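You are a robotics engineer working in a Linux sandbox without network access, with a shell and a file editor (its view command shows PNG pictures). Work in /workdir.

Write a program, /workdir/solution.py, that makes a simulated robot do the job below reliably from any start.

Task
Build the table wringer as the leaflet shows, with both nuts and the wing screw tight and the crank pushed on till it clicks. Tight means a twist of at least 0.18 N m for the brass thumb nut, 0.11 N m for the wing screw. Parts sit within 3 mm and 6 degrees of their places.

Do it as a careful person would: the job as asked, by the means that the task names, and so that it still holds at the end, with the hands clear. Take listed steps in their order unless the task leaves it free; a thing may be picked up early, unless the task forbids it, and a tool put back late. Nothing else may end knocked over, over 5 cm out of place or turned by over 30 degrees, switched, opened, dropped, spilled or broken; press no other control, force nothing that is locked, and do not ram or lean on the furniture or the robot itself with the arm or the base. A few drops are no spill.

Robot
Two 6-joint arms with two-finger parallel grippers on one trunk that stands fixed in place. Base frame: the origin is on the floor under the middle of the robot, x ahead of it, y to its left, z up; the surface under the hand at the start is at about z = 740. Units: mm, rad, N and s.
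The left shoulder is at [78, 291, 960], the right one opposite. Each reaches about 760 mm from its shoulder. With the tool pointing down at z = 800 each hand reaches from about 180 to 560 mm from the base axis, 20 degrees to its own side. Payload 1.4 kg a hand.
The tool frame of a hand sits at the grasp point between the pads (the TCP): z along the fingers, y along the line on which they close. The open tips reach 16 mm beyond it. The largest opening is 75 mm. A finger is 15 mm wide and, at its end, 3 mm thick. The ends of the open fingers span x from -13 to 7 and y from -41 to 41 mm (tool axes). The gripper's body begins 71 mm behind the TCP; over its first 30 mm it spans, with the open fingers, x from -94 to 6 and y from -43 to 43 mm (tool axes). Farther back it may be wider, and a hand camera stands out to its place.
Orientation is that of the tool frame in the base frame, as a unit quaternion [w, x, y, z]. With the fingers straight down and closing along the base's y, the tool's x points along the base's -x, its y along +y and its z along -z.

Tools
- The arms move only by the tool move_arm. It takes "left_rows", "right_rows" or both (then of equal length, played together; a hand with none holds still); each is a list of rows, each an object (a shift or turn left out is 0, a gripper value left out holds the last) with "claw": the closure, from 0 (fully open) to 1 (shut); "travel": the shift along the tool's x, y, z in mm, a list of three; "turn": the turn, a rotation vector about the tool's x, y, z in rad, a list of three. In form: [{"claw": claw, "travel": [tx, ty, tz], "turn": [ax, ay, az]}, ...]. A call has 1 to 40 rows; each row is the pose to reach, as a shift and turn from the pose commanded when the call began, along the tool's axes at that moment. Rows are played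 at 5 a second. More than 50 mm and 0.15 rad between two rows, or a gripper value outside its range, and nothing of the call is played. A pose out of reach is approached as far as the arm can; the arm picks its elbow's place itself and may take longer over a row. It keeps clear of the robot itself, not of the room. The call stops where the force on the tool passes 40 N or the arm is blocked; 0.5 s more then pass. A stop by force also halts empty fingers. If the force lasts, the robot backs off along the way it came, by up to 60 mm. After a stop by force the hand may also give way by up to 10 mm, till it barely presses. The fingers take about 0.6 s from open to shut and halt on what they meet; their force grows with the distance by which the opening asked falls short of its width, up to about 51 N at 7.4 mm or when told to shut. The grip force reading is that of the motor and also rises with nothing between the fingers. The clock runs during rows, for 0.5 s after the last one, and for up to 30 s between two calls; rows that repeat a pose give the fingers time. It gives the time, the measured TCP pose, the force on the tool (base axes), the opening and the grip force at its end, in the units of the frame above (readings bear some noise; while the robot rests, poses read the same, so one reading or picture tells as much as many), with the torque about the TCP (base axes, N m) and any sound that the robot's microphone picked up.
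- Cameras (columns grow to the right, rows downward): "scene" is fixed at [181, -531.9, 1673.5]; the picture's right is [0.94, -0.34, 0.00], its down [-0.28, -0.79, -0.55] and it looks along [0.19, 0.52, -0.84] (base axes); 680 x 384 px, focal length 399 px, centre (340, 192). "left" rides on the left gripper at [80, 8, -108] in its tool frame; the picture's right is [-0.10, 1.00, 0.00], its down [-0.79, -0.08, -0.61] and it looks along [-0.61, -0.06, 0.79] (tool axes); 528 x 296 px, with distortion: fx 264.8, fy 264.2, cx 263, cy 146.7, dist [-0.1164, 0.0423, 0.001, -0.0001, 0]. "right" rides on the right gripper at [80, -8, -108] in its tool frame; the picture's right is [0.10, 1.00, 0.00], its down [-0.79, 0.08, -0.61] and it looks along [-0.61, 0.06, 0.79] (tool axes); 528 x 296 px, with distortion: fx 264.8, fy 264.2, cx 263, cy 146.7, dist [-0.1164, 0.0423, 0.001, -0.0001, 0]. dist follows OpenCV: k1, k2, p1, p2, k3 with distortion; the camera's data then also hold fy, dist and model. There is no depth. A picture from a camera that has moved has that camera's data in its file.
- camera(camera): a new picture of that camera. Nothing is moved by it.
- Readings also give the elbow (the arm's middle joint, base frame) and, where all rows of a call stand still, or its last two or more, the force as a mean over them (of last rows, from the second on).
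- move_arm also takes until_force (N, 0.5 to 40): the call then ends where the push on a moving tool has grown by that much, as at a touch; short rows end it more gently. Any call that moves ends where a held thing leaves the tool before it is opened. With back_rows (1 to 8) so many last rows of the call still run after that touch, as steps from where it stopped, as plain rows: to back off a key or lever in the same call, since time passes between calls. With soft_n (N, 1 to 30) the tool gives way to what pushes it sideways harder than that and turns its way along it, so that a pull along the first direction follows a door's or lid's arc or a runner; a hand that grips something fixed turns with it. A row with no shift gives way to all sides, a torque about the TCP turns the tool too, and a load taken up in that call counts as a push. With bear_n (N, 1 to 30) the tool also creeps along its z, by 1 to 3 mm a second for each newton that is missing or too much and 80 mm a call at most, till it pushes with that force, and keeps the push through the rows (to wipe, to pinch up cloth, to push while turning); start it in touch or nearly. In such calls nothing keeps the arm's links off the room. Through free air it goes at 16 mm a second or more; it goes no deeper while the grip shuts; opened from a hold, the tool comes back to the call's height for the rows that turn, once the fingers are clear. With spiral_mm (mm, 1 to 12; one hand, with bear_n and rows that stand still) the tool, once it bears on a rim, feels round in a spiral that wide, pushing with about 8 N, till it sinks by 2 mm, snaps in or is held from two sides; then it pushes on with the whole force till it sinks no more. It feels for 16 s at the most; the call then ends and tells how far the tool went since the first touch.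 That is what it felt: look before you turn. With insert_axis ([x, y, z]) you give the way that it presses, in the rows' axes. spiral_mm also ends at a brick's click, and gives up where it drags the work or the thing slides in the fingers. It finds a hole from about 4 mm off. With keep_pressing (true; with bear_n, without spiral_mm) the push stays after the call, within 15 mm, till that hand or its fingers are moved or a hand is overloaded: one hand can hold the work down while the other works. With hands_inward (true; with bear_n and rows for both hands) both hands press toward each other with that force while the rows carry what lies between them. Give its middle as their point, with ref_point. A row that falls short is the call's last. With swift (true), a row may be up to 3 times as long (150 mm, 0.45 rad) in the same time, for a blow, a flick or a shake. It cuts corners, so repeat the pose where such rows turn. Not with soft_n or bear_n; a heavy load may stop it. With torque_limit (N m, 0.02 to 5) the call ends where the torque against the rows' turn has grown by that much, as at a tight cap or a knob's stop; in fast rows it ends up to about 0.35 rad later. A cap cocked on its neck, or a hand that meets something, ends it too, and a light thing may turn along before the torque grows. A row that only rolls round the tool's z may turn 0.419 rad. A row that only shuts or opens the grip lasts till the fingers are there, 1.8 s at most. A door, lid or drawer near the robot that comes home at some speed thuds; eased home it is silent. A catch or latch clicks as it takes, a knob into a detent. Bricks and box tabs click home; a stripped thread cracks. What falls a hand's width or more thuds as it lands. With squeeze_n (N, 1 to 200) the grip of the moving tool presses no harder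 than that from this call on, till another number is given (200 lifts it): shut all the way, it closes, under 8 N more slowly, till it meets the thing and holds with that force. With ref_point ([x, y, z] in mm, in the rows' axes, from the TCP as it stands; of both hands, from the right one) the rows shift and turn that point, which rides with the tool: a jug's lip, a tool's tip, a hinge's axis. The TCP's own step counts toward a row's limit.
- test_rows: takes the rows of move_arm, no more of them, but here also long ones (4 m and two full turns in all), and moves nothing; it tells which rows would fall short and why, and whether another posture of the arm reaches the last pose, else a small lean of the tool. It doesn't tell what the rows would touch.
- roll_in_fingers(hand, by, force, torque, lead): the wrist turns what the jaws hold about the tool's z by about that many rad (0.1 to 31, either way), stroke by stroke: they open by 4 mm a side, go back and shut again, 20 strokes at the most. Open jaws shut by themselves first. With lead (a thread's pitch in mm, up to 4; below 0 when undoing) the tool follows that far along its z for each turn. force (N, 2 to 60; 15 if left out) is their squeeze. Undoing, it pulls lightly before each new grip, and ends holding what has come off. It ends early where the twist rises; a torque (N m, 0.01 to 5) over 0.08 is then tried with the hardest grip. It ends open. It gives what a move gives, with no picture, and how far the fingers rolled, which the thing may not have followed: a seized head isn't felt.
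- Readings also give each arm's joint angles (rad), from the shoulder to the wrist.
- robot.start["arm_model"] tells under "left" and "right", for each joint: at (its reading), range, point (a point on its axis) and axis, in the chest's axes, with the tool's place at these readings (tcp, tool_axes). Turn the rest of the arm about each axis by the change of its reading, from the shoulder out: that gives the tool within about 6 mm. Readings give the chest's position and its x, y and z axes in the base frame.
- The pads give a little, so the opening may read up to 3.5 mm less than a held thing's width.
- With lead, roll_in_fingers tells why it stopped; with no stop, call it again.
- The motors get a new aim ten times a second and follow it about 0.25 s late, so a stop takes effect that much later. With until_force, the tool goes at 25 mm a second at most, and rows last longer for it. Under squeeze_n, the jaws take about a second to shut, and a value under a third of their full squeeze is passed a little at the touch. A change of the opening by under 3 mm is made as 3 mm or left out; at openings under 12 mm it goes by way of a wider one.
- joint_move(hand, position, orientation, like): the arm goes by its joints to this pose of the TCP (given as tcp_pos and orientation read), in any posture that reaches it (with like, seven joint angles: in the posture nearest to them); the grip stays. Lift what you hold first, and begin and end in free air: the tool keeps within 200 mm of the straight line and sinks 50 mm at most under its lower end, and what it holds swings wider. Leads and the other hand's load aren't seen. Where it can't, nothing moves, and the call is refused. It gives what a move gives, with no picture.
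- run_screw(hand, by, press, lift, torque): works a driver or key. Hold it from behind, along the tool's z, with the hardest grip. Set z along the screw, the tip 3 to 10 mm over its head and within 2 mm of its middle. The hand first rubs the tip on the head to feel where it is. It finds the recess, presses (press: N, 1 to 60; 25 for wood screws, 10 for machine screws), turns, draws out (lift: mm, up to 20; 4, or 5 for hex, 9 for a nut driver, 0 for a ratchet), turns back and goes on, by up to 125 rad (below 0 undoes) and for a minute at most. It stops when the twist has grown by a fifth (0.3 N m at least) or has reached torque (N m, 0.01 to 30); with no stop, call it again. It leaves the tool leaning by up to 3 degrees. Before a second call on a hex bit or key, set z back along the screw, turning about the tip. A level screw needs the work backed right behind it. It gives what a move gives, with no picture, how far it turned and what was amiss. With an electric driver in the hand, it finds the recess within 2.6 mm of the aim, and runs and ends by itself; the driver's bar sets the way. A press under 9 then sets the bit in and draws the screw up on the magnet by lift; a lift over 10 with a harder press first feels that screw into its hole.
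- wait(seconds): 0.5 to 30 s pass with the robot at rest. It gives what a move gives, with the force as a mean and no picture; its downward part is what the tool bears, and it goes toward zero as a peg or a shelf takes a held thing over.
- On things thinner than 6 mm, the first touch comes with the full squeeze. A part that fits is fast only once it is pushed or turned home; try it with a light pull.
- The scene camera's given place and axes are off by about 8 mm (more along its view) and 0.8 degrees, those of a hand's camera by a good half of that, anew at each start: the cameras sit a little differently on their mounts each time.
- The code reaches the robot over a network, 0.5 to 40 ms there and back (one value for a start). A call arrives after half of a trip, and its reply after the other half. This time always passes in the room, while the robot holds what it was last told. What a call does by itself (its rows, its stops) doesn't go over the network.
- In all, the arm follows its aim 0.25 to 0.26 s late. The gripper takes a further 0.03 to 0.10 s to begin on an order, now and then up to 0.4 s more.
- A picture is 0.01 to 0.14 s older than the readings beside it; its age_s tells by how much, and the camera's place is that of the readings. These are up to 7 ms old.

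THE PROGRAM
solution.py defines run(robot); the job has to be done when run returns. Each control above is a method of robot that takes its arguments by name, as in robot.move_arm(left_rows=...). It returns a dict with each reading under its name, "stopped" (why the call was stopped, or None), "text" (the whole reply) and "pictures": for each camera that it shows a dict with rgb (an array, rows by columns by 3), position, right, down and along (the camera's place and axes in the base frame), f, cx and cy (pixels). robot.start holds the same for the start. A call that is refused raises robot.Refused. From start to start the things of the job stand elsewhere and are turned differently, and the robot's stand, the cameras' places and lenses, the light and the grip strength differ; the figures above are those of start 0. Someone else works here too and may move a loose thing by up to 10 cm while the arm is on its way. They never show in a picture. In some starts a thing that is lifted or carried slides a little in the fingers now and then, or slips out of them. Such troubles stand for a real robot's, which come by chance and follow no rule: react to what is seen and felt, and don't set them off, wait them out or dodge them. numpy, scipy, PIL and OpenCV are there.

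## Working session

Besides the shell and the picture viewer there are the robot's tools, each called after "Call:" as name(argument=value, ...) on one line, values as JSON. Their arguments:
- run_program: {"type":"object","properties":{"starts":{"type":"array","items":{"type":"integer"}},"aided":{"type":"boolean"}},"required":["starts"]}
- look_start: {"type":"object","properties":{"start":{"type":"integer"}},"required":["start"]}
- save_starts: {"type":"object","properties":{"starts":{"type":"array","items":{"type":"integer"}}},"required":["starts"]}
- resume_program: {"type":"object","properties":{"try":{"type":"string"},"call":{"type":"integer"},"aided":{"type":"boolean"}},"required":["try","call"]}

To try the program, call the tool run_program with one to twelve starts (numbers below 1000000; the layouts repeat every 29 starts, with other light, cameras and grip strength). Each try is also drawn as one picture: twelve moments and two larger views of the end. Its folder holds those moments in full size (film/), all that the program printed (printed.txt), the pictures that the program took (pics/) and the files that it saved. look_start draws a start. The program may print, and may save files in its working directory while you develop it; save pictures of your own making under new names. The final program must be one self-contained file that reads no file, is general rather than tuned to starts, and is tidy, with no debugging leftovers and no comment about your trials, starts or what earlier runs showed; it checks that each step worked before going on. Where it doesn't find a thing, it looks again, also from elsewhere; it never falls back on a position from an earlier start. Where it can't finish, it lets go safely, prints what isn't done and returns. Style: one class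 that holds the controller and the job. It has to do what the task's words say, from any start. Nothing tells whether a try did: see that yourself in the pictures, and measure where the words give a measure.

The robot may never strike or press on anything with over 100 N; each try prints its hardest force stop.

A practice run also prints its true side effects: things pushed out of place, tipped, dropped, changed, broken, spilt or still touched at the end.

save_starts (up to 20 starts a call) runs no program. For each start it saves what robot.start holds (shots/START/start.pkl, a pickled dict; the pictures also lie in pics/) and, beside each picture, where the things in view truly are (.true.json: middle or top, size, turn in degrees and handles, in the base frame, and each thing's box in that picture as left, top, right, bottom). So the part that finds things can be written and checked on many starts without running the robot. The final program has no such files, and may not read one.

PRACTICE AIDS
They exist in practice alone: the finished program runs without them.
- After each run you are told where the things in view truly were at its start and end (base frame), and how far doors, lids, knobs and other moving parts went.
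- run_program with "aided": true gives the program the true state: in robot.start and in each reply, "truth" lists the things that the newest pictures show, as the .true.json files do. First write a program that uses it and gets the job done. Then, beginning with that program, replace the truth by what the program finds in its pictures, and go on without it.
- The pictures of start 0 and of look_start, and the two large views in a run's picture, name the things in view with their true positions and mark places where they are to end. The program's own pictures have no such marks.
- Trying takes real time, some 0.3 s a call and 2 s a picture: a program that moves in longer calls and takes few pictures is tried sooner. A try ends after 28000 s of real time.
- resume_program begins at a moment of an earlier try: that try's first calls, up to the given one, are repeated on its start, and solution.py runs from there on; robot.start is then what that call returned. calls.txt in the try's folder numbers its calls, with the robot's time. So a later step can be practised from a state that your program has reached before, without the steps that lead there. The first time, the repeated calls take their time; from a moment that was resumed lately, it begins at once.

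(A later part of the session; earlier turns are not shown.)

```bash
cd /workdir && cat dev/kin.py dev/vis.py
```

```text
import numpy as np, time, pickle
from scipy.spatial.transform import Rotation as Rot
np.set_printoptions(suppress=True,precision=2,linewidth=200)
def quat2R(q): return Rot.from_quat([q[1],q[2],q[3],q[0]]).as_matrix()
def R2quat(R):
    q=Rot.from_matrix(R).as_quat(); return [float(q[3]),float(q[0]),float(q[1]),float(q[2])]
def Rx(a): c,s=np.cos(a),np.sin(a); return np.array([[1,0,0],[0,c,-s],[0,s,c]])
def Ry(a): c,s=np.cos(a),np.sin(a); return np.array([[c,0,s],[0,1,0],[-s,0,c]])
def Rz(a): c,s=np.cos(a),np.sin(a); return np.array([[c,-s,0],[s,c,0],[0,0,1]])
def rv(R): return Rot.from_matrix(R).as_rotvec()
def ex(w): return Rot.from_rotvec(w).as_matrix()
def unit(v): return np.asarray(v,float)/np.linalg.norm(v)
DOWN=np.diag([-1.,1,-1]); SIDE={'left':1,'right':-1}; TOOL=np.array([-44,0,-166.3])
def base(h): return np.array([60,300.*SIDE[h],960])
def th_of(h,q):
    s=SIDE[h]; return np.array([-s*q[0],q[1],q[3],q[4],s*(q[5]-np.pi/2),s*q[6]])
def q_of(h,t):
    s=SIDE[h]; return [float(x) for x in (-s*t[0],t[1],0,t[2],t[3],s*t[4]+np.pi/2,s*t[5])]
def fk(h,t):
    A=Rz(t[0]); S=Ry(t[1]+t[2]+t[3]-np.pi); W=Rx(t[4])@Rz(t[5])
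    p=base(h)+A@(np.array([20,0,0])+Ry(t[1])@[0,0,264]+Ry(t[1]+t[2]-np.pi/2)@[245,0,60]+S@(np.array([0,0,-74])+W@TOOL))
    return p,A@S@W@DOWN
L1,L2,OFF=264.,np.hypot(245,60),np.arctan2(60,245)
def ik(h,p,R):
    """joint vector and margin (rad, <0: out of reach)"""
    M=R@DOWN; W=np.asarray(p)-M@TOOL-base(h); psi=np.arctan2(W[1],W[0]); N=Rz(-psi)@M
    f6=-np.arcsin(np.clip(N[1,2],-1,1)); sg=np.arctan2(N[0,2],N[2,2]); f7=np.arctan2(N[1,0],N[1,1])
    x=np.hypot(W[0],W[1])-20+74*np.sin(sg); z=W[2]+74*np.cos(sg); d=np.hypot(x,z)
    c=(d*d-L1*L1-L2*L2)/(2*L1*L2); e=np.arccos(np.clip(c,-1,1))
    q2=np.arctan2(x,z)-np.arctan2(L2*np.sin(e),L1+L2*np.cos(e)); q4=e+OFF; q5=sg+np.pi-q2-q4
    t=np.array([psi,q2,q4,q5,f6,f7])
    m=min(1.536-abs(q5),1.536-abs(f6),2.059-abs(f7),q2+1.536,2.059-q2,3.054-q4,(L1+L2-d)/100,2.5-abs(psi))
    return t,m
CAMP={'left':np.array([80,8,-108.]),'right':np.array([80,-8,-107.2])}
class C:
    def __init__(s,robot):
        s.r=robot; s.last=robot.start; s.log=[]
        s.cmd={h:s.pose(h) for h in('left','right')}
    def pose(s,h): return np.array(s.last[h+'_tcp_pos'],float),quat2R(s.last[h+'_orientation'])
    def jm(s,h,p,R,v=True):
        t,m=ik(h,p,R)
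        try: s.last=s.r.joint_move(hand=h,position=[float(x) for x in p],orientation=R2quat(R),like=q_of(h,t))
        except s.r.Refused as e:
            print('refused',h,p,m,e); return False
        s.cmd[h]=(np.array(p,float),R)
        if v: print('jm',h,np.array(p),round(m,2),s.pose(h)[0]-p,np.degrees(rv(s.pose(h)[1]@R.T)),s.last['stopped'],s.last['time'])
        return True
    def go(s,h,p,R=None,claw=None,step=40,hold=1,v=True,**k):
        p0,R0=s.cmd[h]; R=R0 if R is None else R; d=R0.T@(np.array(p)-p0); w=rv(R0.T@R)
        n=int(max(1,np.ceil(np.linalg.norm(d)/step),np.ceil(np.linalg.norm(w)/.12)))
        rows=[{'travel':list(map(float,d*i/n)),'turn':list(map(float,w*i/n))} for i in list(range(1,n+1))+[n]*hold]
        if claw is not None:
            for r in rows: r['claw']=claw
        s.last=s.r.move_arm(**{h+'_rows':rows},**k); s.cmd[h]=(np.array(p,float),R)
        if v: print('go',h,np.array(p),round(ik(h,p,R)[1],2),s.pose(h)[0]-p,np.degrees(rv(s.pose(h)[1]@R.T)),s.last[h+'_force'],s.last[h+'_width'],s.last['stopped'],s.last['time'])
    def pic(s,cam,tag=''):
        r=s.r.camera(camera=cam); p=dict(r['pictures'][cam]); p['cam']=cam; p['tag']=tag; p['truth']=r.get('truth')
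        p['read']={k:v for k,v in s.last.items() if k not in('pictures','text','truth','arm_model')}
        s.log.append(p); return p
    def save(s): pickle.dump(s.log,open('log.pkl','wb'))
HAND=np.array([(0,41,16),(0,-41,16),(-45,50,-30),(-45,-50,-30),(-94,50,-71),(-94,-50,-71),(10,50,-71),(10,-50,-71),(-44,0,-71),(95,0,-95),(45,0,-100),(-44,0,-120),(-44,0,-170),(-44,0,-240)],float)
def view(h,P,d,dirn,F,rng,look=.42,N=1500):
    """tool pose that sees P from distance d, as near as can be along dirn; F=(x,y,yaw) of frame"""
    best=None; lk=np.array([-np.sin(look),0,np.cos(look)]); dirn=unit(dirn)
    for i in range(N):
        R=Rz(rng.uniform(-1.5,1.5))@Ry(-rng.uniform(-.3,1.6))@Rx(rng.uniform(-.8,.8))@Rz(rng.uniform(-1.8,1.8))@DOWN
        s=-(R@lk)@dirn
        if best is not None and s>best[0]: continue
        p=P-R@(lk*d)-R@CAMP[h]; t,m=ik(h,p,R)
        if m<.15: continue
        pts=HAND@R.T+p
        if pts[:,2].min()<768 or np.any((pts[:,0]<190)&(pts[:,2]>800)) or (pts[:,0]>F[0]+170).any(): continue
        l=(pts-[F[0],F[1],740])@Rz(F[2])
        if np.any((abs(l[:,0])<150)&(abs(l[:,1])<95)&(l[:,2]<140))or np.any((abs(l[:,0])<150)&(abs(l[:,0])>50)&(abs(l[:,1])<70)&(l[:,2]<250)): continue
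        best=(s,p,R)
    return best
def safe(c,h,p,R):
    p0,R0=c.cmd[h]
    def up(p,R):
        for z in np.arange(max(p[2],1040),p[2]-1,-10):
            if ik(h,[p[0],p[1],z],R)[1]>.05: return [p[0],p[1],z]
        return p
    c.go(h,up(p0,R0),v=False); c.jm(h,up(p,R),R,v=False); c.go(h,p,R,v=False,hold=2)
import numpy as np, cv2
from kin import *
def tf(R=None,p=(0,0,0)):
    T=np.eye(4); T[:3,3]=p
    if R is not None: T[:3,:3]=R
    return T
def inv(T): return tf(T[:3,:3].T,-T[:3,:3].T@T[:3,3])
def app(T,X): return np.asarray(X,float)@T[:3,:3].T+T[:3,3]
def twist(v): return tf(ex(v[3:6]),v[:3])
def untwist(T): return np.r_[T[:3,3],rv(T[:3,:3])]
AXES={'z':np.eye(3),'x':np.array([[0,0,1.],[1,0,0],[0,1,0]]),'y':np.array([[1.,0,0],[0,0,1],[0,1,0]])}
def prism(poly,axis,lo,hi,mat):
    """convex polygon (in the two other axes, in xyz order) drawn out along an axis"""
    A=AXES[axis]; P=np.array(poly,float); n=len(P); lo,hi=min(lo,hi),max(lo,hi)
    a=np.c_[P,np.full(n,lo)]@A.T; b=np.c_[P,np.full(n,hi)]@A.T
    N=np.cross(np.roll(a,-1,0)-a,A[:,2]); N/=np.linalg.norm(N,axis=1)[:,None]
    N*=np.sign(((a-a.mean(0))*N).sum(1))[:,None]
    planes=np.r_[np.c_[N,(N*a).sum(1)],[np.r_[A[:,2],hi],np.r_[-A[:,2],-lo]]]
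    edges=np.r_[np.stack([a,np.roll(a,-1,0)],1),np.stack([b,np.roll(b,-1,0)],1),np.stack([a,b],1)]
    return dict(planes=planes,edges=edges,mat=mat,verts=np.r_[a,b])
def box(x0,x1,y0,y1,z0,z1,mat): return prism([(x0,y0),(x1,y0),(x1,y1),(x0,y1)],'z',z0,z1,mat)
def cyl(c,axis,lo,hi,r,mat,r2=None):
    A=AXES[axis]; r2=r if r2 is None else r2
    if lo>hi: lo,hi,r,r2=hi,lo,r2,r
    a,b=A@[c[0],c[1],lo],A@[c[0],c[1],hi]; t=np.arange(24)*np.pi/12
    U=np.c_[np.cos(t),np.sin(t),0*t]@A.T; N=U+A[:,2]*(r-r2)/(hi-lo); N/=np.linalg.norm(N,axis=1)[:,None]
    planes=np.r_[np.c_[N,(N*(a+U*r*.996)).sum(1)],[np.r_[A[:,2],hi],np.r_[-A[:,2],-lo]]]
    return dict(planes=planes,round=(a,b,r,r2,A),mat=mat,verts=np.r_[a+U*r,b+U*r2])
class Model:
    def __init__(s,pieces,step=3.):
        s.pieces=pieces; s.step=step
        s.planes=np.concatenate([p['planes'] for p in pieces]); s.first=np.cumsum([0]+[len(p['planes']) for p in pieces])
        s.mat=np.array([p['mat'] for p in pieces]); s.verts=np.concatenate([p['verts'] for p in pieces])
        s.ball=np.array([np.r_[c:=(p['verts'].max(0)+p['verts'].min(0))/2,np.linalg.norm(p['verts']-c,axis=1).max()] for p in pieces])
        X,D,K=[],[],[]
        for k,p in enumerate(pieces):
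            if 'edges' in p:
                for a,b in p['edges']:
                    L=np.linalg.norm(b-a); n=int(L/step+.43)
                    if n: X.append(a+(b-a)*((np.arange(n)+.5)/n)[:,None]); D.append(np.tile((b-a)/L,(n,1))); K+=[k]*n
            else:
                a,b,r,r2,A=p['round']
                for c,q in ((a,r),(b,r2))[int(p['mat']=='hole' and 0):]:
                    n=max(10,int(6.28*q/step)); t=(np.arange(n)+.3)*2*np.pi/n
                    X.append(c+q*np.c_[np.cos(t),np.sin(t),0*t]@A.T); D.append(np.c_[-np.sin(t),np.cos(t),0*t]@A.T); K+=[k]*n
        s.X,s.D,s.K=np.concatenate(X),np.concatenate(D),np.array(K)
    def edges(s,eye):
        X,D,K=[s.X],[s.D],[s.K]
        for k,p in enumerate(s.pieces):
            if 'round' in p:
                a,b,r,r2,A=p['round']; e=(eye-a)@A; L=np.linalg.norm(b-a); n=int(L/s.step+.43)
                c=(r+(r2-r)*e[2]/L)/max(np.hypot(e[0],e[1]),1e-6)
                if n and abs(c)<1:
                    for sg in (1,-1):
                        t=np.arctan2(e[1],e[0])+sg*np.arccos(c); u=A@[np.cos(t),np.sin(t),0]; d=b+u*r2-a-u*r
                        X.append(a+u*r+d*((np.arange(n)+.5)/n)[:,None]); D.append(np.tile(unit(d),(n,1))); K.append(np.full(n,k))
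        return np.concatenate(X),np.concatenate(D),np.concatenate(K)
    def cast(s,eye,rays):
        """depth (in ray lengths), piece and plane of the first hit"""
        depth=np.full(len(rays),np.inf); piece=np.full(len(rays),-1); plane=np.zeros(len(rays),int)
        C=s.ball[:,:3]-eye; near=(C*C).sum(1)-(rays@C.T)**2/(rays*rays).sum(1)[:,None]<s.ball[:,3]**2
        for k in range(len(s.pieces)):
            i=np.flatnonzero(near[:,k])
            if not len(i): continue
            P=s.planes[s.first[k]:s.first[k+1]]; den=rays[i]@P[:,:3].T; den[abs(den)<1e-9]=1e-9; t=(P[:,3]-P[:,:3]@eye)/den
            tin=np.where(den<0,t,-np.inf); j=tin.argmax(1); t0=tin.max(1); ok=(t0<np.where(den>0,t,np.inf).min(1))&(t0>0)&(t0<depth[i])
            i=i[ok]; depth[i]=t0[ok]; piece[i]=k; plane[i]=s.first[k]+j[ok]
        return depth,piece,plane
class Pic:
    def __init__(s,p):
        s.raw=p; s.rgb=np.asarray(p['rgb']); s.f=np.array([p['f'],p.get('fy',p['f'])]); s.c=np.array([p['cx'],p['cy']]); s.k=np.array(p.get('dist',np.zeros(5)),float)
        u,_,v=np.linalg.svd(np.c_[p['right'],p['down'],p['along']]); s.T=tf(u@v,p['position']); s.img=s.rgb.astype('f4'); s.H,s.W=s.rgb.shape[:2]
        s.hide=np.zeros((s.H,s.W),bool)
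    def px(s,Y):
        n=Y[...,:2]/np.maximum(Y[...,2:],1e-3); x,y=n[...,0],n[...,1]; r=np.minimum(x*x+y*y,4); k=s.k; g=1+k[0]*r+k[1]*r*r
        return np.stack([x*g+2*k[2]*x*y+k[3]*(r+2*x*x),y*g+k[2]*(r+2*y*y)+2*k[3]*x*y],-1)*s.f+s.c-.5*PIXOFF
    def ray(s,uv):
        uv=np.asarray(uv,float); Y=np.concatenate([(uv-s.c)/s.f,np.ones(uv.shape[:-1]+(1,))],-1)
        for _ in range(12): Y[...,:2]+=(uv-s.px(Y))/s.f
        return Y
    def at(s,uv,img=None):
        uv=np.asarray(uv,'f4'); m=uv.reshape(len(uv),-1,2); img=s.img if img is None else img
        return cv2.remap(img,m[...,0],m[...,1],cv2.INTER_LINEAR,borderMode=cv2.BORDER_REPLICATE).reshape(uv.shape[:-1]+img.shape[2:])
PIXOFF=0
def visible(pic,M,T,others=(),gap=.45):
    """edge samples of model M at pose T (model to camera) that show as edges"""
    eye=inv(T)[:3,3]; X,D,K=M.edges(eye); Y=app(T,X); uv=pic.px(Y)
    ok=(Y[:,2]>20)&(uv[:,0]>3)&(uv[:,0]<pic.W-4)&(uv[:,1]>3)&(uv[:,1]<pic.H-4)
    ok[ok]=~pic.hide[uv[ok,1].astype(int),uv[ok,0].astype(int)]
    idx=np.flatnonzero(ok); X,D,K,Y,uv=X[ok],D[ok],K[ok],Y[ok],uv[ok]
    V=X-eye; L=np.linalg.norm(V,axis=1); S=np.cross(D,V); sn=np.linalg.norm(S,axis=1); S*=(gap*Y[:,2]/pic.f[0]/np.maximum(sn,1e-9))[:,None]
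    n=len(X); rays=np.r_[V+S,V-S]; d,pc,pl=M.cast(eye,rays); mat=np.where(pc<0,'',M.mat[pc]).astype('U8'); N=M.planes[pl,:3]; own=pc>=0
    for M2,T2 in others:
        A=inv(T2)@T; d2,pc2,pl2=M2.cast(app(A,eye),rays@A[:3,:3].T); b=d2<d
        d[b]=d2[b]; mat[b]=M2.mat[pc2[b]]; own[b]=False
    off=(d-1)*np.r_[L,L]; a,b=slice(0,n),slice(n,None); tol=1.5+Y[:,2]/200
    seen=M.cast(eye,V)[0]; ok=((1-seen)*L<.6)&(sn>.25*L)&(np.minimum(off[a],off[b])>-tol*2)&((own[a]&(off[a]<tol*3))|(own[b]&(off[b]<tol*3)))
    with np.errstate(invalid='ignore'): jump=~(abs(off[a]-off[b])<6*tol)
    ok&=(mat[a]!=mat[b])|((N[a]*N[b]).sum(1)<.85)|jump
    nv=pic.px(app(T,X+S))-uv; t=pic.px(app(T,X+D*.1))-uv; nn=np.c_[t[:,1],-t[:,0]]; nn/=np.maximum(np.linalg.norm(nn,axis=1),1e-9)[:,None]; nn*=np.sign((nn*nv).sum(1))[:,None]
    flip=off[a]<off[b]; nn[flip]*=-1; inner=np.where(flip,mat[a],mat[b]); outer=np.where(flip,mat[b],mat[a])
    return dict(X=X[ok],uv=uv[ok],n=nn[ok],inner=inner[ok],outer=outer[ok],idx=idx[ok],K=K[ok],eye=eye)
def candidates(pic,E,reach,keep=3):
    """offsets along the normals, and weights, of the strongest colour steps"""
    s=np.arange(-reach-2,reach+2.01,.5); n=E['n']; t=np.c_[-n[:,1],n[:,0]]
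    P=sum(pic.at(E['uv'][:,None]+n[:,None]*s[:,None]+t[:,None]*o) for o in (-1,0,1))/3
    G=np.linalg.norm(P[:,3:]-P[:,:-3],axis=2); s=s[3:]-.75
    G[:,1:-1]=(G[:,2:]+2*G[:,1:-1]+G[:,:-2])/4
    l,m,r=G[:,:-2],G[:,1:-1],G[:,2:]; s=s[1:-1]
    sc=np.where((m>l)&(m>=r)&(m>7),m,0); pos=s+.25*(r-l)/np.maximum(2*m-l-r,1e-6)
    j=np.argsort(-sc,1)[:,:keep]; return np.take_along_axis(pos,j,1),np.take_along_axis(sc,j,1)
def pick(off,sc,e,sig):
    w=np.minimum(sc/30,1)*np.sqrt(sc/np.maximum(sc.max(1,keepdims=True),1e-6))/(1+((off-e[:,None])/sig)**2)**2
    j=w.argmax(1); i=np.arange(len(j)); return off[i,j]-e,w[i,j]
def jac(pic,T,X,n):
    """change of the normal offset for a twist in the model's axes"""
    Y=app(T,X); u=pic.px(Y); g=np.stack([((pic.px(Y+T[:3,i]*.05)-u)*n).sum(1)/.05 for i in range(3)],1)
    return np.c_[g,np.cross(X,g)]
def fit(pic,M,T,info=None,others=(),reaches=(10,5,3,2)):
    T0=T; info=np.diag([1e-4]*3+[1.]*3) if info is None else info; q=0;H=info
    for reach in reaches:
        E=visible(pic,M,T,others)
        if len(E['X'])<8: return T,0,info,E
        off,sc=candidates(pic,E,reach)
        for sig in np.geomspace(reach*.8,max(reach*.25,.6),5):
            e=((pic.px(app(T,E['X']))-E['uv'])*E['n']).sum(1); r,w=pick(off,sc,e,sig); J=jac(pic,T,E['X'],E['n']); w=w/sig**2*.5
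            H=J.T@(J*w[:,None])+info; T=T@twist(np.linalg.solve(H,J.T@(w*r)-info@untwist(inv(T0)@T)))
    q=np.mean((abs(r)<.8)&(w>0)); E['r']=r;E['w']=w;E['e']=e
    return T,q,H,E
def draw(pic,items,s=3,box=None,gam=.7):
    im=cv2.resize((255*(pic.rgb/255.)**gam).astype('u1'),None,fx=s,fy=s,interpolation=cv2.INTER_CUBIC)
    for i,(M,T) in enumerate(items):
        E=visible(pic,M,T,[o for j,o in enumerate(items) if j!=i])
        for u in E['uv']: cv2.circle(im,tuple((((u+.5)*s-.5)*16).astype(int)),14,(255,0,255) if i%2==0 else (0,255,255),-1,cv2.LINE_AA,4)
    if box is not None: im=im[int(max(box[1],0)*s):int(box[3]*s),int(max(box[0],0)*s):int(box[2]*s)]
    return im
def bundle(build,P,names,obs,rounds=6,reach=3,v=True,prior=.05):
    """obs: list of [pic,T]; fits the named parameters and the poses"""
    for it in range(rounds):
        M=build(P); Ms=[]
        for k in names:
            for d in (.01,-.01):
                M2=build({**P,k:P[k]+d})
                if len(M2.X)==len(M.X): break
            Ms.append((M2,d))
        A=np.eye(len(names))*prior; b=np.zeros(len(names)); qs=[]
        for o in obs:
            info=o[2] if len(o)>2 else None
            pic=o[0]; o[1],q,H,E=fit(pic,M,o[1],info,reaches=(reach,)); qs.append(q); T=o[1]
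            if q<.3: continue
            X0=M.edges(E['eye'])[0]; u0=pic.px(app(T,E['X'])); cols=[]
            for M2,d in Ms:
                X2=M2.edges(E['eye'])[0]
                cols.append(((pic.px(app(T,X2[E['idx']]))-u0)*E['n']).sum(1)/d if len(X2)==len(X0) else np.zeros(len(u0)))
            Jp=np.array(cols).T; J=jac(pic,T,E['X'],E['n']); w=E['w']; B=Jp.T@(J*w[:,None])
            A+=Jp.T@(Jp*w[:,None])-B@np.linalg.solve(H,B.T); b+=Jp.T@(w*E['r'])
        d=np.linalg.solve(A,b)
        for k,x in zip(names,d): P[k]+=float(np.clip(1.3*x,-1.5,1.5))
    if v: print({k:round(P[k],2) for k in names},'\nsd',np.sqrt(np.diag(np.linalg.inv(A))),'\nq',np.array(qs))
    return P
def loft(r0,z0,r1,z1,mat):
    """between two level rectangles (x0,x1,y0,y1)"""
    a,b=[np.array([(r[0],r[2],z),(r[1],r[2],z),(r[1],r[3],z),(r[0],r[3],z)],float) for r,z in((r0,z0),(r1,z1))]
    N=np.r_[np.cross(np.roll(a,-1,0)-a,b-a),[(0,0,1.),(0,0,1.)]]; N/=np.linalg.norm(N,axis=1)[:,None]; on=np.r_[a,a[:1],b[:1]]
    N*=np.sign(((on-np.r_[a,b].mean(0))*N).sum(1))[:,None]
    return dict(planes=np.c_[N,(N*on).sum(1)],edges=np.r_[np.stack([a,np.roll(a,-1,0)],1),np.stack([b,np.roll(b,-1,0)],1),np.stack([a,b],1)],mat=mat,verts=np.r_[a,b])
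```

```bash
cd /workdir && cat dev/fm.py dev/cal0.py dev/cal1.py dev/gm.py dev/sheet.py dev/crops.py; cat solution.py
```

```text
from vis import *
from sheet import sheet
FP=dict(bx=117,bm=125,by=69.5,b0=0,bz=10,x0=92.5,x1=107.5,fy=50,fz=54,y0=7,y1=26.5,top=172,ch=4,cz=5.6,sx=100,sy=16.5,sr=3.8,sz=212,st=215,s2=2.5,px=60,py=58,pr=5.6,pz=84,qr=4,qz=93,qf=111,qt=5,q2=2,r0=119,r1=123,ry0=24,ry1=14,rz=96,sl=55)
def frame(P):
    g=type('g',(),P); L=[box(-g.bm,g.bx,-g.by,g.by,g.b0,g.bz,'green')]
    for s in (1,-1):
        L.append(prism([(-g.fy,g.bz),(g.fy,g.bz),(g.y1,g.fz),(-g.y1,g.fz)],'x',s*g.x0,s*g.x1,'green'))
        L.append(cyl((s*g.sx,-s*g.sy),'z',g.top,g.sz,g.sr,'steel')); L.append(cyl((s*g.sx,-s*g.sy),'z',g.sz,g.st,g.sr,'steel',g.s2))
        for t in (1,-1):
            L.append(prism([(t*g.y0,g.fz),(t*g.y1,g.fz),(t*g.y1,g.top),(t*(g.y0+g.ch),g.top),(t*g.y0,g.top-g.cz)],'x',s*g.x0,s*g.x1,'green'))
            L+= [cyl((s*g.px,t*g.py),'z',g.bz,g.pz,g.pr,'green'),cyl((s*g.px,t*g.py),'z',g.pz,g.qz if t>0 else g.qf,g.qr,'steel')]; z=g.qz if t>0 else g.qf; L.append(cyl((s*g.px,t*g.py),'z',z,z+g.qt,g.qr,'steel',g.q2))
    L.append(prism([(-g.ry0,g.bz),(g.ry0,g.bz),(g.ry1,g.rz),(-g.ry1,g.rz)],'x',-g.r1,-g.r0,'red'))
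    return Model(L,4.)
def fingers(L,h):
    a=np.array([p['rgb'].max(2) for p in L if p['cam']==h]); m=(np.percentile(a,70,axis=0)<100)
    m[:95]=0; m=cv2.morphologyEx(m.astype('u1'),cv2.MORPH_OPEN,np.ones((3,3)))
    return cv2.dilate(m,np.ones((9,9)))>0
def green(pic):
    r,g,b=cv2.GaussianBlur(pic.img,(0,0),1).transpose(2,0,1)+4
    return (g>1.35*r)&(g>1.05*b)
def sil(pic,M,T,mats=None):
    m=np.zeros((pic.H,pic.W),'u1')
    for p in M.pieces:
        if mats is None or p['mat'] in mats:
            Y=app(T,p['verts'])
            if Y[:,2].min()>10: cv2.fillConvexPoly(m,cv2.convexHull(np.clip(pic.px(Y),-3000,3000).round().astype('i4')),1)
    return m
def coarse(pic,M,T):
    g=np.where(pic.hide,0,green(pic)*2.-1).astype('f4'); g=cv2.copyMakeBorder(g,40,40,40,40,0,value=0)
    for it in range(2):
        m=sil(pic,M,T,['green']).astype('f4'); c=cv2.matchTemplate(g,m,cv2.TM_CCORR); y,x=np.unravel_index(c.argmax(),c.shape)
        ys,xs=np.nonzero(m); u=np.array([xs.mean(),ys.mean()]); a,b=unit(pic.ray(u)),unit(pic.ray(u+[x-40,y-40]))
        T=tf(ex(np.cross(a,b)))@T
    return T
if __name__=='__main__':
    obs=[];M=frame(FP)
    for run,F in (('006_start21',(419,57,-91)),('006_start6',(402,94,91))):
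        L=pickle.load(open(f'/workdir/runs/{run}/log.pkl','rb')); hide={h:fingers(L,h) for h in SIDE}
        for p in L[1:]:
            pic=Pic(p); pic.hide=hide[p['cam']]; pic.F=tf(Rz(np.radians(F[2])),[F[0],F[1],740]); T=coarse(pic,M,inv(pic.T)@pic.F)
            T,q,H,E=fit(pic,M,T,reaches=(14,10,7,5)); obs.append([pic,T])
    names=[k for k in FP if k not in('sx','sl','bz')]
    bundle(frame,FP,names,obs,4,6); bundle(frame,FP,names,obs,12,3)
    pickle.dump((FP,obs),open('/workdir/tmp/fobs.pkl','wb')); M=frame(FP)
    sheet([draw(obs[i][0],[(M,obs[i][1])],3,(60,0,460,200)) for i in (1,6,11,22,9,16)],2,.8)
from vis import *
from fm import *
from scipy.optimize import least_squares
FP,obs=pickle.load(open('/workdir/tmp/fobs.pkl','rb'))
def chain(h,t):
    """joint points, axes, and link frames"""
    A=Rz(t[0]); p1=base(h); p2=p1+A@[20,0,0]; R2=A@Ry(t[1]); p3=p2+R2@[0,0,264]; R3=A@Ry(t[1]+t[2]-np.pi/2); p4=p3+R3@[245,0,60]
    R4=A@Ry(t[1]+t[2]+t[3]-np.pi); p5=p4+R4@[0,0,-74]; R5=R4@Rx(t[4]); R6=R5@Rz(t[5]); y=A[:,1]
    return [p1,p2,p3,p4,p5,p5],[A[:,2],y,y,y,R4[:,0],R5[:,2]],[R2,R3,R4,R5,R6]
def grav(h,t):
    P,A,(R2,R3,R4,R5,R6)=chain(h,t)
    ms=[(1.3,P[1]+R2@[0,0,140],1),(1.0,P[2]+R3@[130,0,50],2),(.45,P[3]+R4@[10,0,-55],3),(.4,P[4]+R5@[0,0,-20],4),(.7,P[4]+R6@[-10,0,-90],5)]
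    return np.array([sum(np.cross(c-P[j],[0,0,-9.81e-3*m])@A[j] for m,c,k in ms if k>=j) for j in range(6)])
D=[]
for i,(pic,T) in enumerate(obs):
    p=pic.raw;h=p['cam'];r=p['read']; Tr=tf(quat2R(r[h+'_orientation']),r[h+'_tcp_pos']); t=ik(h,Tr[:3,3],Tr[:3,:3])[0]
    D.append(dict(run=i//26,h=h,t=t,C=inv(T),F=pic.F@tf(None,[5,0,0]),mount=inv(Tr)@pic.T,Tp=pic.T,g=grav(h,t),tq=th_of(h,r[h+'_joint angles'])))
print(np.abs([d['t']-d['tq'] for d in D]).max(0))
for run in (0,1):
  for h in SIDE:
    S=[d for d in D if d['run']==run and d['h']==h]; m=np.array([untwist(inv(S[0]['mount'])@d['mount']) for d in S]); print(run,h,'mount var',m.std(0)*[1,1,1,57,57,57])
    e=np.array([untwist(inv(d['Tp'])@d['F']@d['C']) for d in S])*[1,1,1,57.3,57.3,57.3]; print(' raw',e.mean(0),e.std(0))
def res(x,mode):
    out=[]
    for d in D:
        k=d['run']*2+(d['h']=='left'); y=x[8+k*24:8+k*24+24]; C=d['C'].copy(); C[:3,3]*=1+x[0]/100; C[2,3]+=x[1]
        t=d['t']+(y[:6]+(mode>0)*y[12:18]*d['g']+(mode>1)*y[18:24]*np.tanh(d['g']/.1))/57.3
        p,R=fk(d['h'],t); F=d['F']@tf(Rz(x[2+3*d['run']]/57.3),[x[3+3*d['run']],x[4+3*d['run']],0])
        e=untwist(inv(tf(R,p)@d['mount']@twist(y[6:12]/[1,1,1,57.3,57.3,57.3]))@F@C); out.append(e*[1,1,1,57.3*3,57.3*3,57.3*3])
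    return np.r_[np.ravel(out),x[2:8]*2,x[8:]*np.tile([.3]*6+[.3,.3,.3,2,2,2]+[.5]*12,4)]
if __name__=='__main__':
  for mode in (0,1,2):
    r=least_squares(res,np.zeros(8+96),args=(mode,),loss='soft_l1',max_nfev=12); e=r.fun[:len(D)*6].reshape(-1,6)/[1,1,1,3,3,3]
    print('mode',mode,'rms',e.std(0),r.x[:8]); print(r.x[8:].reshape(4,24)[:,:12+6*mode])
from cal0 import *
M=frame({**FP,'st':213.5,'s2':2.5})
for d,(pic,T) in zip(D,obs):
    T,q,H,E=fit(pic,M,T,reaches=(3,2)); d['C']=inv(T); d['S']=np.linalg.inv(H); d['q']=q
    mt=np.mean([untwist(inv(d['mount'])@e['mount']) for e in D if e['h']==d['h'] and e['run']==d['run']],0); d['m0']=d['mount']@twist(mt)
    Tr=d['Tp']@inv(d['m0']); d['t2']=ik(d['h'],Tr[:3,3],Tr[:3,:3])[0]
print('vis sd',np.median([np.sqrt(np.diag(d['S'])) for d in D],0)*[1,1,1,57,57,57])
def pred(d,x,mode,dq=0):
    k=d['run']*2+(d['h']=='left'); y=x[8+k*24:8+k*24+24]; C=d['C'].copy(); C[:3,3]*=1+x[0]/100; C[2,3]+=x[1]
    t=d['t2']+(y[:6]+(mode>1)*y[18:24]*d['g'])/57.3+dq
    p,R=fk(d['h'],t); F=d['F']@tf(Rz(x[2+3*d['run']]/57.3),[x[3+3*d['run']],x[4+3*d['run']],0])
    return untwist(C@inv(tf(None,base(d['h']))@twist(y[12:18]/[1,1,1,57.3,57.3,57.3]*[1,1,1,mode>0,mode>0,0])@tf(R,p-base(d['h']))@d['m0']@twist(y[6:12]/[1,1,1,57.3,57.3,57.3]))@F)
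for d in D:
    z=np.zeros(104); J=np.array([(pred(d,z,0,np.eye(6)[i]*1e-4)-pred(d,z,0))/1e-4 for i in range(6)]).T; d['J']=J
    d['W']=np.linalg.cholesky(np.linalg.inv(4*d['S']+J@J.T*(.12/57.3)**2)).T
def res(x,mode): return np.r_[np.ravel([d['W']@pred(d,x,mode) for d in D]),x[1]*.5,x[2:8]*3,x[8:]*np.tile([.5]*6+[.3,.3,.3,3,3,3]+[.1]*3+[1]*3+[.5]*6,4)]
for mode in (0,1,2):
    x=np.zeros(104)
    for it in range(4):
        r=res(x,mode); J=np.array([(res(x+np.eye(104)[i]*1e-3,mode)-r)/1e-3 for i in range(104)]).T; w=1/np.sqrt(1+(r/3)**2) if it else np.ones(len(r)); x-=np.linalg.lstsq(J*w[:,None],r*w,rcond=None)[0]
    e=np.array([pred(d,x,mode) for d in D])*[1,1,1,57.3,57.3,57.3]
    print('mode',mode,'chi',res(x,mode)[:312].std(),'rms',e.std(0),x[:8]); print(x[8:].reshape(4,24)[:,:18+6*(mode>1)])
from vis import *
from sheet import sheet
GP=dict(a0=-2,b0=6,c0=0,d0=1.8, a1=-13,b1=6,c1=.3,d1=4, a2=-32,b2=6,c2=.7,d2=9, a3=-62,b3=6,c3=1.5,d3=17, a4=-94,b4=6,c4=2,d4=16, z0=16,z1=2,z2=-20,z3=-48,z4=-71,w=75)
def grip(P):
    L=[]
    for s in (1,-1):
        S=[((P[f'a{i}'],P[f'b{i}'],s*(P['w']/2+P[f'c{i}']),s*(P['w']/2+P[f'd{i}'])),P[f'z{i}']) for i in range(5)]
        L+=[loft(*S[i],*S[i+1],'finger') for i in range(4)]
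    return Model(L,2.5)
def dark(pic): return cv2.GaussianBlur(pic.img.max(2),(0,0),1)<85
from fm import sil
def shift(pic,M,T,R=25):
    g=np.where(pic.hide,0,dark(pic)*2.-1).astype('f4'); g=cv2.copyMakeBorder(g,R,R,R,R,0,value=0); m=sil(pic,M,T); m=m*2.-cv2.dilate(m,np.ones((13,13)))
    c=cv2.matchTemplate(g,m.astype('f4'),cv2.TM_CCORR); y,x=np.unravel_index(c.argmax(),c.shape)
    return tf(None,np.r_[np.array([x-R,y-R])/265*T[2,3]*.92,0])@T
if __name__=='__main__':
    M=grip(GP); obs=[]; nom=[]
    for s in range(29):
        st=pickle.load(open(f'/workdir/shots/{s}/start.pkl','rb'))
        for h in SIDE:
            pic=Pic(st['pictures'][h]); pic.hide[215:]=1; T0=inv(pic.T)@tf(quat2R(st[h+'_orientation']),st[h+'_tcp_pos']); info=np.diag([.01]*3+[3e4]*3)
            T=fit(pic,M,shift(pic,M,T0),info,reaches=(6,4))[0]; obs.append([pic,T,info]); nom.append(T0)
    L=pickle.load(open('/workdir/runs/010_start8/log.pkl','rb')); from fm import fingers; hide=fingers(L[:12],'left')
    for p in L[:6]:
        pic=Pic(p); pic.hide=hide.copy(); pic.hide[100:]=1; r=p['read']; T=inv(pic.T)@tf(quat2R(r['right_orientation']),r['right_tcp_pos'])
        obs.append([pic,fit(pic,M,shift(pic,M,T,45),np.diag([.01]*3+[1e3]*3),reaches=(8,5,4))[0],np.diag([.01]*3+[1e3]*3)])
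    names=[k for k in GP if k not in('z0','z1','z2','z4','w','b1','c0')]
    for it in range(3):
        for o,T0 in zip(obs,nom): o[1][:3,:3]=T0[:3,:3]
        bundle(grip,GP,names,obs,3,3,v=it==2,prior=.5)
    e=np.array([inv(o[1])[:3,3]-inv(T0)[:3,3] for o,T0 in zip(obs,nom)]); print(e[::2].mean(0),e[1::2].mean(0),e.std(0),e.min(0),e.max(0),e[42:44],e[12:14])
    M=grip(GP); sheet([draw(obs[i][0],[(M,obs[i][1])],3,(100,0,420,220) if i>57 else (100,80,420,260)) for i in (0,1,58,60)],2,.8)
import cv2,pickle,numpy as np,sys
def sheet(ims,cols,s=1,out='/workdir/tmp/a.png',lab=None):
    o=[]
    for i,im in enumerate(ims):
        im=cv2.resize(np.ascontiguousarray(im[...,::-1]),None,fx=s,fy=s,interpolation=cv2.INTER_CUBIC)
        cv2.putText(im,str(lab[i] if lab else i),(4,18),0,.6,(255,0,255),2); o.append(im)
    H=max(i.shape[0] for i in o);W=max(i.shape[1] for i in o)
    o=[cv2.copyMakeBorder(i,0,H-i.shape[0],0,W-i.shape[1],0) for i in o]
    while len(o)%cols: o.append(o[0]*0)
    cv2.imwrite(out,np.vstack([np.hstack(o[i:i+cols]) for i in range(0,len(o),cols)]))
if __name__=='__main__':
    L=pickle.load(open(f'/workdir/runs/{sys.argv[1]}/log.pkl','rb'))
    idx=eval(sys.argv[2]); sheet([L[i]['rgb'] for i in idx],int(sys.argv[3]),float(sys.argv[4]),lab=list(idx))
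from vis import *
from sheet import sheet
import sys
L=sum([pickle.load(open(f'/workdir/runs/{r}_start21/log.pkl','rb')) for r in ('007','008')],[])
ims=[];lab=[]
for i,p in enumerate(L):
    if p['tag'] in sys.argv[1].split(','):
        pic=Pic(p); u=pic.px(app(inv(pic.T),p['P'])); w=int(sys.argv[2]);h=int(sys.argv[3]); x=int(np.clip(u[0]-w/2,0,528-w)); y=int(np.clip(u[1]-h/2,0,296-h))
        ims.append((255*(pic.rgb[y:y+h,x:x+w]/255.)**.65).astype('u1')); lab.append(i)
sheet(ims,int(sys.argv[4]),float(sys.argv[5]),lab=lab)
import sys; sys.path.insert(0,'/workdir/dev')
from kin import *
def run(robot):
    c=C(robot)
    c.jm('right',[330,-330,990],DOWN,v=False)
    c.jm('left',[390,40,990],Rz(-1.35)@Ry(-1.45)@DOWN,v=False)
    for cl in (0,.6):
      for a in (0,.8,1.57,2.1,-.8,-1.4):
        c.jm('right',[400,-110,960],Rz(a)@DOWN,v=False);c.go('right',[400,-110,960],claw=cl,hold=3,v=False); c.pic('left','grip');
    c.jm('right',[400,-70,1000],Rz(1.3)@Ry(-1.4)@DOWN,v=False);c.pic('left','grip')
    c.go('right',[400,-70,1000],claw=0,hold=3,v=False);c.pic('left','grip')
    c.save()
```

Call:
look_start(start=21)

```text
time: 0.0
left_tcp_pos: [297.6, 151.7, 1017.5]
left_orientation: [0.002, 0.004, 1.0, -0.005]
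left_force: [-0.7, 0.2, 0.5]
left_torque: [0.0, -0.01, -0.03]
left_width: 75.1
left_grasp_force: 0.1
left_joint angles: [0.482, 0.18, 0.0, 1.478, 1.475, 1.564, 0.473]
left_elbow: [120.1, 269.0, 1220.1]
right_tcp_pos: [249.4, -109.3, 1021.2]
right_orientation: [0.0, -0.004, 1.0, 0.006]
right_force: [0.2, -0.3, 0.8]
right_torque: [0.0, 0.0, 0.05]
right_width: 75.1
right_grasp_force: 0.0
right_joint angles: [0.681, 0.117, 0.0, 1.539, 1.478, 1.562, 0.672]
right_elbow: [99.0, -267.8, 1222.1]
chest position: [-0.0, 0.1, 959.9]
chest axes: [[1.0, -0.0002, 0.0], [0.0002, 1.0, 0.0], [0.0, 0.0, 1.0]]
pictures: runs/011_start21/pics/000_scene.png, runs/011_start21/pics/000_right.png, runs/011_start21/pics/000_left.png
```

View /workdir/runs/011_start21/pics/000_scene.png

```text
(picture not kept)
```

```bash
cd /workdir && cat shots/21/pics/*scene*.true.json 2>/dev/null | head -c 3000; ls shots/21 shots/21/pics; python3 - <<'E'
import pickle
for r in ('007','008'):
    L=pickle.load(open(f'/workdir/runs/{r}_start21/log.pkl','rb'))
    print(r,[(i,p['tag'],p['cam'][0]) for i,p in enumerate(L)])
E
```

```text
{"time_s": 0.0, "things": [{"name": "wringer frame", "centre": [419.0, 57.0, 849.0], "size": [242.0, 140.0, 218.0], "yaw": -91.0, "tilt": 0, "foot_top_z": [740.0, 958.0], "box": [258, 119, 317, 210]}, {"name": "drip pan", "centre": [268.0, 479.0, 750.0], "size": [178.0, 100.0, 20.0], "yaw": -177.0, "tilt": 0, "foot_top_z": [740.0, 760.0], "box": [149, 137, 195, 175]}, {"name": "bronze bearing", "centre": [446.0, 225.0, 751.0], "size": [25.0, 28.0, 22.0], "yaw": -62.0, "tilt": 0, "foot_top_z": [740.0, 762.0], "box": [260, 144, 267, 156]}, {"name": "pressure block", "centre": [318.0, -142.0, 753.0], "size": [25.0, 28.0, 26.0], "yaw": -71.0, "tilt": 0, "foot_top_z": [740.0, 766.0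]}, {"name": "bronze bearing", "centre": [587.0, 146.0, 751.0], "size": [25.0, 28.0, 22.0], "yaw": -21.0, "tilt": 0, "foot_top_z": [740.0, 762.0]}, {"name": "pressure block", "centre": [235.0, -387.0, 753.0], "size": [25.0, 28.0, 26.0], "yaw": -5.0, "tilt": 0, "foot_top_z": [740.0, 766.0], "box": [392, 299, 408, 316]}, {"name": "wooden roller", "centre": [421.0, 444.0, 770.0], "size": [44.0, 44.0, 253.0], "yaw": -3.0, "tilt": 90, "foot_top_z": [747.0, 793.0], "box": [199, 112, 235, 142]}, {"name": "top roller", "centre": [503.0, 449.0, 770.0], "size": [44.0, 44.0, 232.0], "yaw": 177.0, "tilt": 90, "foot_top_z": [747.0, 793.0], "box": [194, 87, 229, 111]}, {"name": "leaf spring", "centre": [294.0, 130.0, 750.0], "size": [236.0, 12.0, 21.0], "yaw": -90.0, "tilt": 0, "foot_top_z": [740.0, 761.0], "box": [227, 179, 292, 221]}, {"name": "top beam", "centre": [234.0, 245.0, 750.0], "size": [228.0, 54.0, 20.0], "yaw": -95.0, "tilt": 0, "foot_top_z": [740.0, 760.0], "box": [182, 168, 250, 222]}, {"name": "steel collar", "centre": [421.0, -321.0, 746.0], "size": [20.0, 19.0, 12.0], "yaw": -27.0, "tilt": 0, "foot_top_z": [740.0, 752.0], "box": [408, 239, 416, 247]}, {"name": "feed board", "centre": [420.0, -165.0, 746.0], "size": [160.0, 50.0, 12.0], "yaw": -88.0, "tilt": 0, "foot_top_z": [740.0, 752.0], "box": [361, 206, 393, 237]}, {"name": "cloth guide", "centre": [506.0, -299.0, 751.0], "size": [21.0, 20.0, 22.0], "yaw": -73.0, "tilt": 0, "foot_top_z": [740.0, 762.0], "box": [416, 212, 424, 222]}, {"name": "steel collar", "centre": [188.0, -5.0, 746.0], "size": [20.0, 19.0, 12.0], "yaw": 85.0, "tilt": 0, "foot_top_z": [740.0, 752.0]}, {"name": "feed board", "centre": [547.0, -410.0, 746.0], "size": [160.0, 50.0, 12.0], "yaw": -127.0, "tilt": 0, "foot_top_z": [740.0, 752.0], "box":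 [440, 201, 481, 253]}, {"name": "cloth guide", "centre": [575.0, 2.0, 751.0], "size": [21.0, 20.0, 22.0], "yaw": -126.0, "tilt": 0, "foot_top_z": [740.0, 762.0], "box": [343, 150, 350, 159]}]}shots/21:
pics
start.pkl

shots/21/pics:
000_left.json
000_left.png
000_left.true.json
000_right.json
000_right.png
000_right.true.json
000_scene.json
000_scene.png
000_scene.true.json
007 [(0, '', 's'), (1, 'pan', 'l'), (2, 'pan', 'l'), (3, 'pan', 'l'), (4, 'pan', 'l'), (5, 'roller', 'l'), (6, 'roller', 'l'), (7, 'roller', 'l'), (8, 'roller', 'l'), (9, 'rollend', 'l'), (10, 'rollend', 'l'), (11, 'rollend', 'l'), (12, 'rollend', 'l'), (13, 'rollend', 'l'), (14, 'rollend', 'l'), (15, 'beam', 'l'), (16, 'beam', 'l'), (17, 'beam', 'l'), (18, 'beam', 'l'), (19, 'spring', 'l'), (20, 'spring', 'l'), (21, 'spring', 'l'), (22, 'spring', 'l'), (23, 'holder', 'r'), (24, 'holder', 'r'), (25, 'holder', 'r'), (26, 'holder', 'r'), (27, 'holder', 'r'), (28, 'holder', 'r'), (29, 'board', 'r'), (30, 'board', 'r'), (31, 'board', 'r'), (32, 'board', 'r')]
008 [(0, '', 's'), (1, 'bearing', 'l'), (2, 'bearing', 'l'), (3, 'bearing', 'l'), (4, 'bearing', 'l'), (5, 'bearing', 'l'), (6, 'bearing', 'l'), (7, 'springend', 'l'), (8, 'springend', 'l'), (9, 'springend', 'l'), (10, 'springend', 'l'), (11, 'springend', 'l'), (12, 'springend', 'l'), (13, 'block', 'r'), (14, 'block', 'r'), (15, 'block', 'r'), (16, 'block', 'r'), (17, 'block', 'r'), (18, 'block', 'r'), (19, 'crank', 'r'), (20, 'crank', 'r'), (21, 'crank', 'r'), (22, 'crank', 'r'), (23, 'crank', 'r'), (24, 'crank', 'r'), (25, 'wing', 'r'), (26, 'wing', 'r'), (27, 'wing', 'r'), (28, 'wing', 'r'), (29, 'wing', 'r'), (30, 'wing', 'r'), (31, 'collar', 'r'), (32, 'collar', 'r'), (33, 'collar', 'r'), (34, 'collar', 'r'), (35, 'collar', 'r'), (36, 'collar',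 'r'), (37, 'guide', 'r'), (38, 'guide', 'r'), (39, 'guide', 'r'), (40, 'guide', 'r'), (41, 'guide', 'r'), (42, 'guide', 'r'), (43, 'nut', 'r'), (44, 'nut', 'r'), (45, 'nut', 'r'), (46, 'nut', 'r'), (47, 'nut', 'r'), (48, 'nut', 'r')]
```

```bash
cd /workdir && python3 dev/crops.py bearing,block 130 110 4 3.5 && cp tmp/a.png tmp/b.png && python3 dev/crops.py crank,wing 260 200 4 1.8 && cp tmp/a.png tmp/c.png; python3 dev/crops.py collar,guide,nut 100 80 6 3
```

```text
(no output)
```

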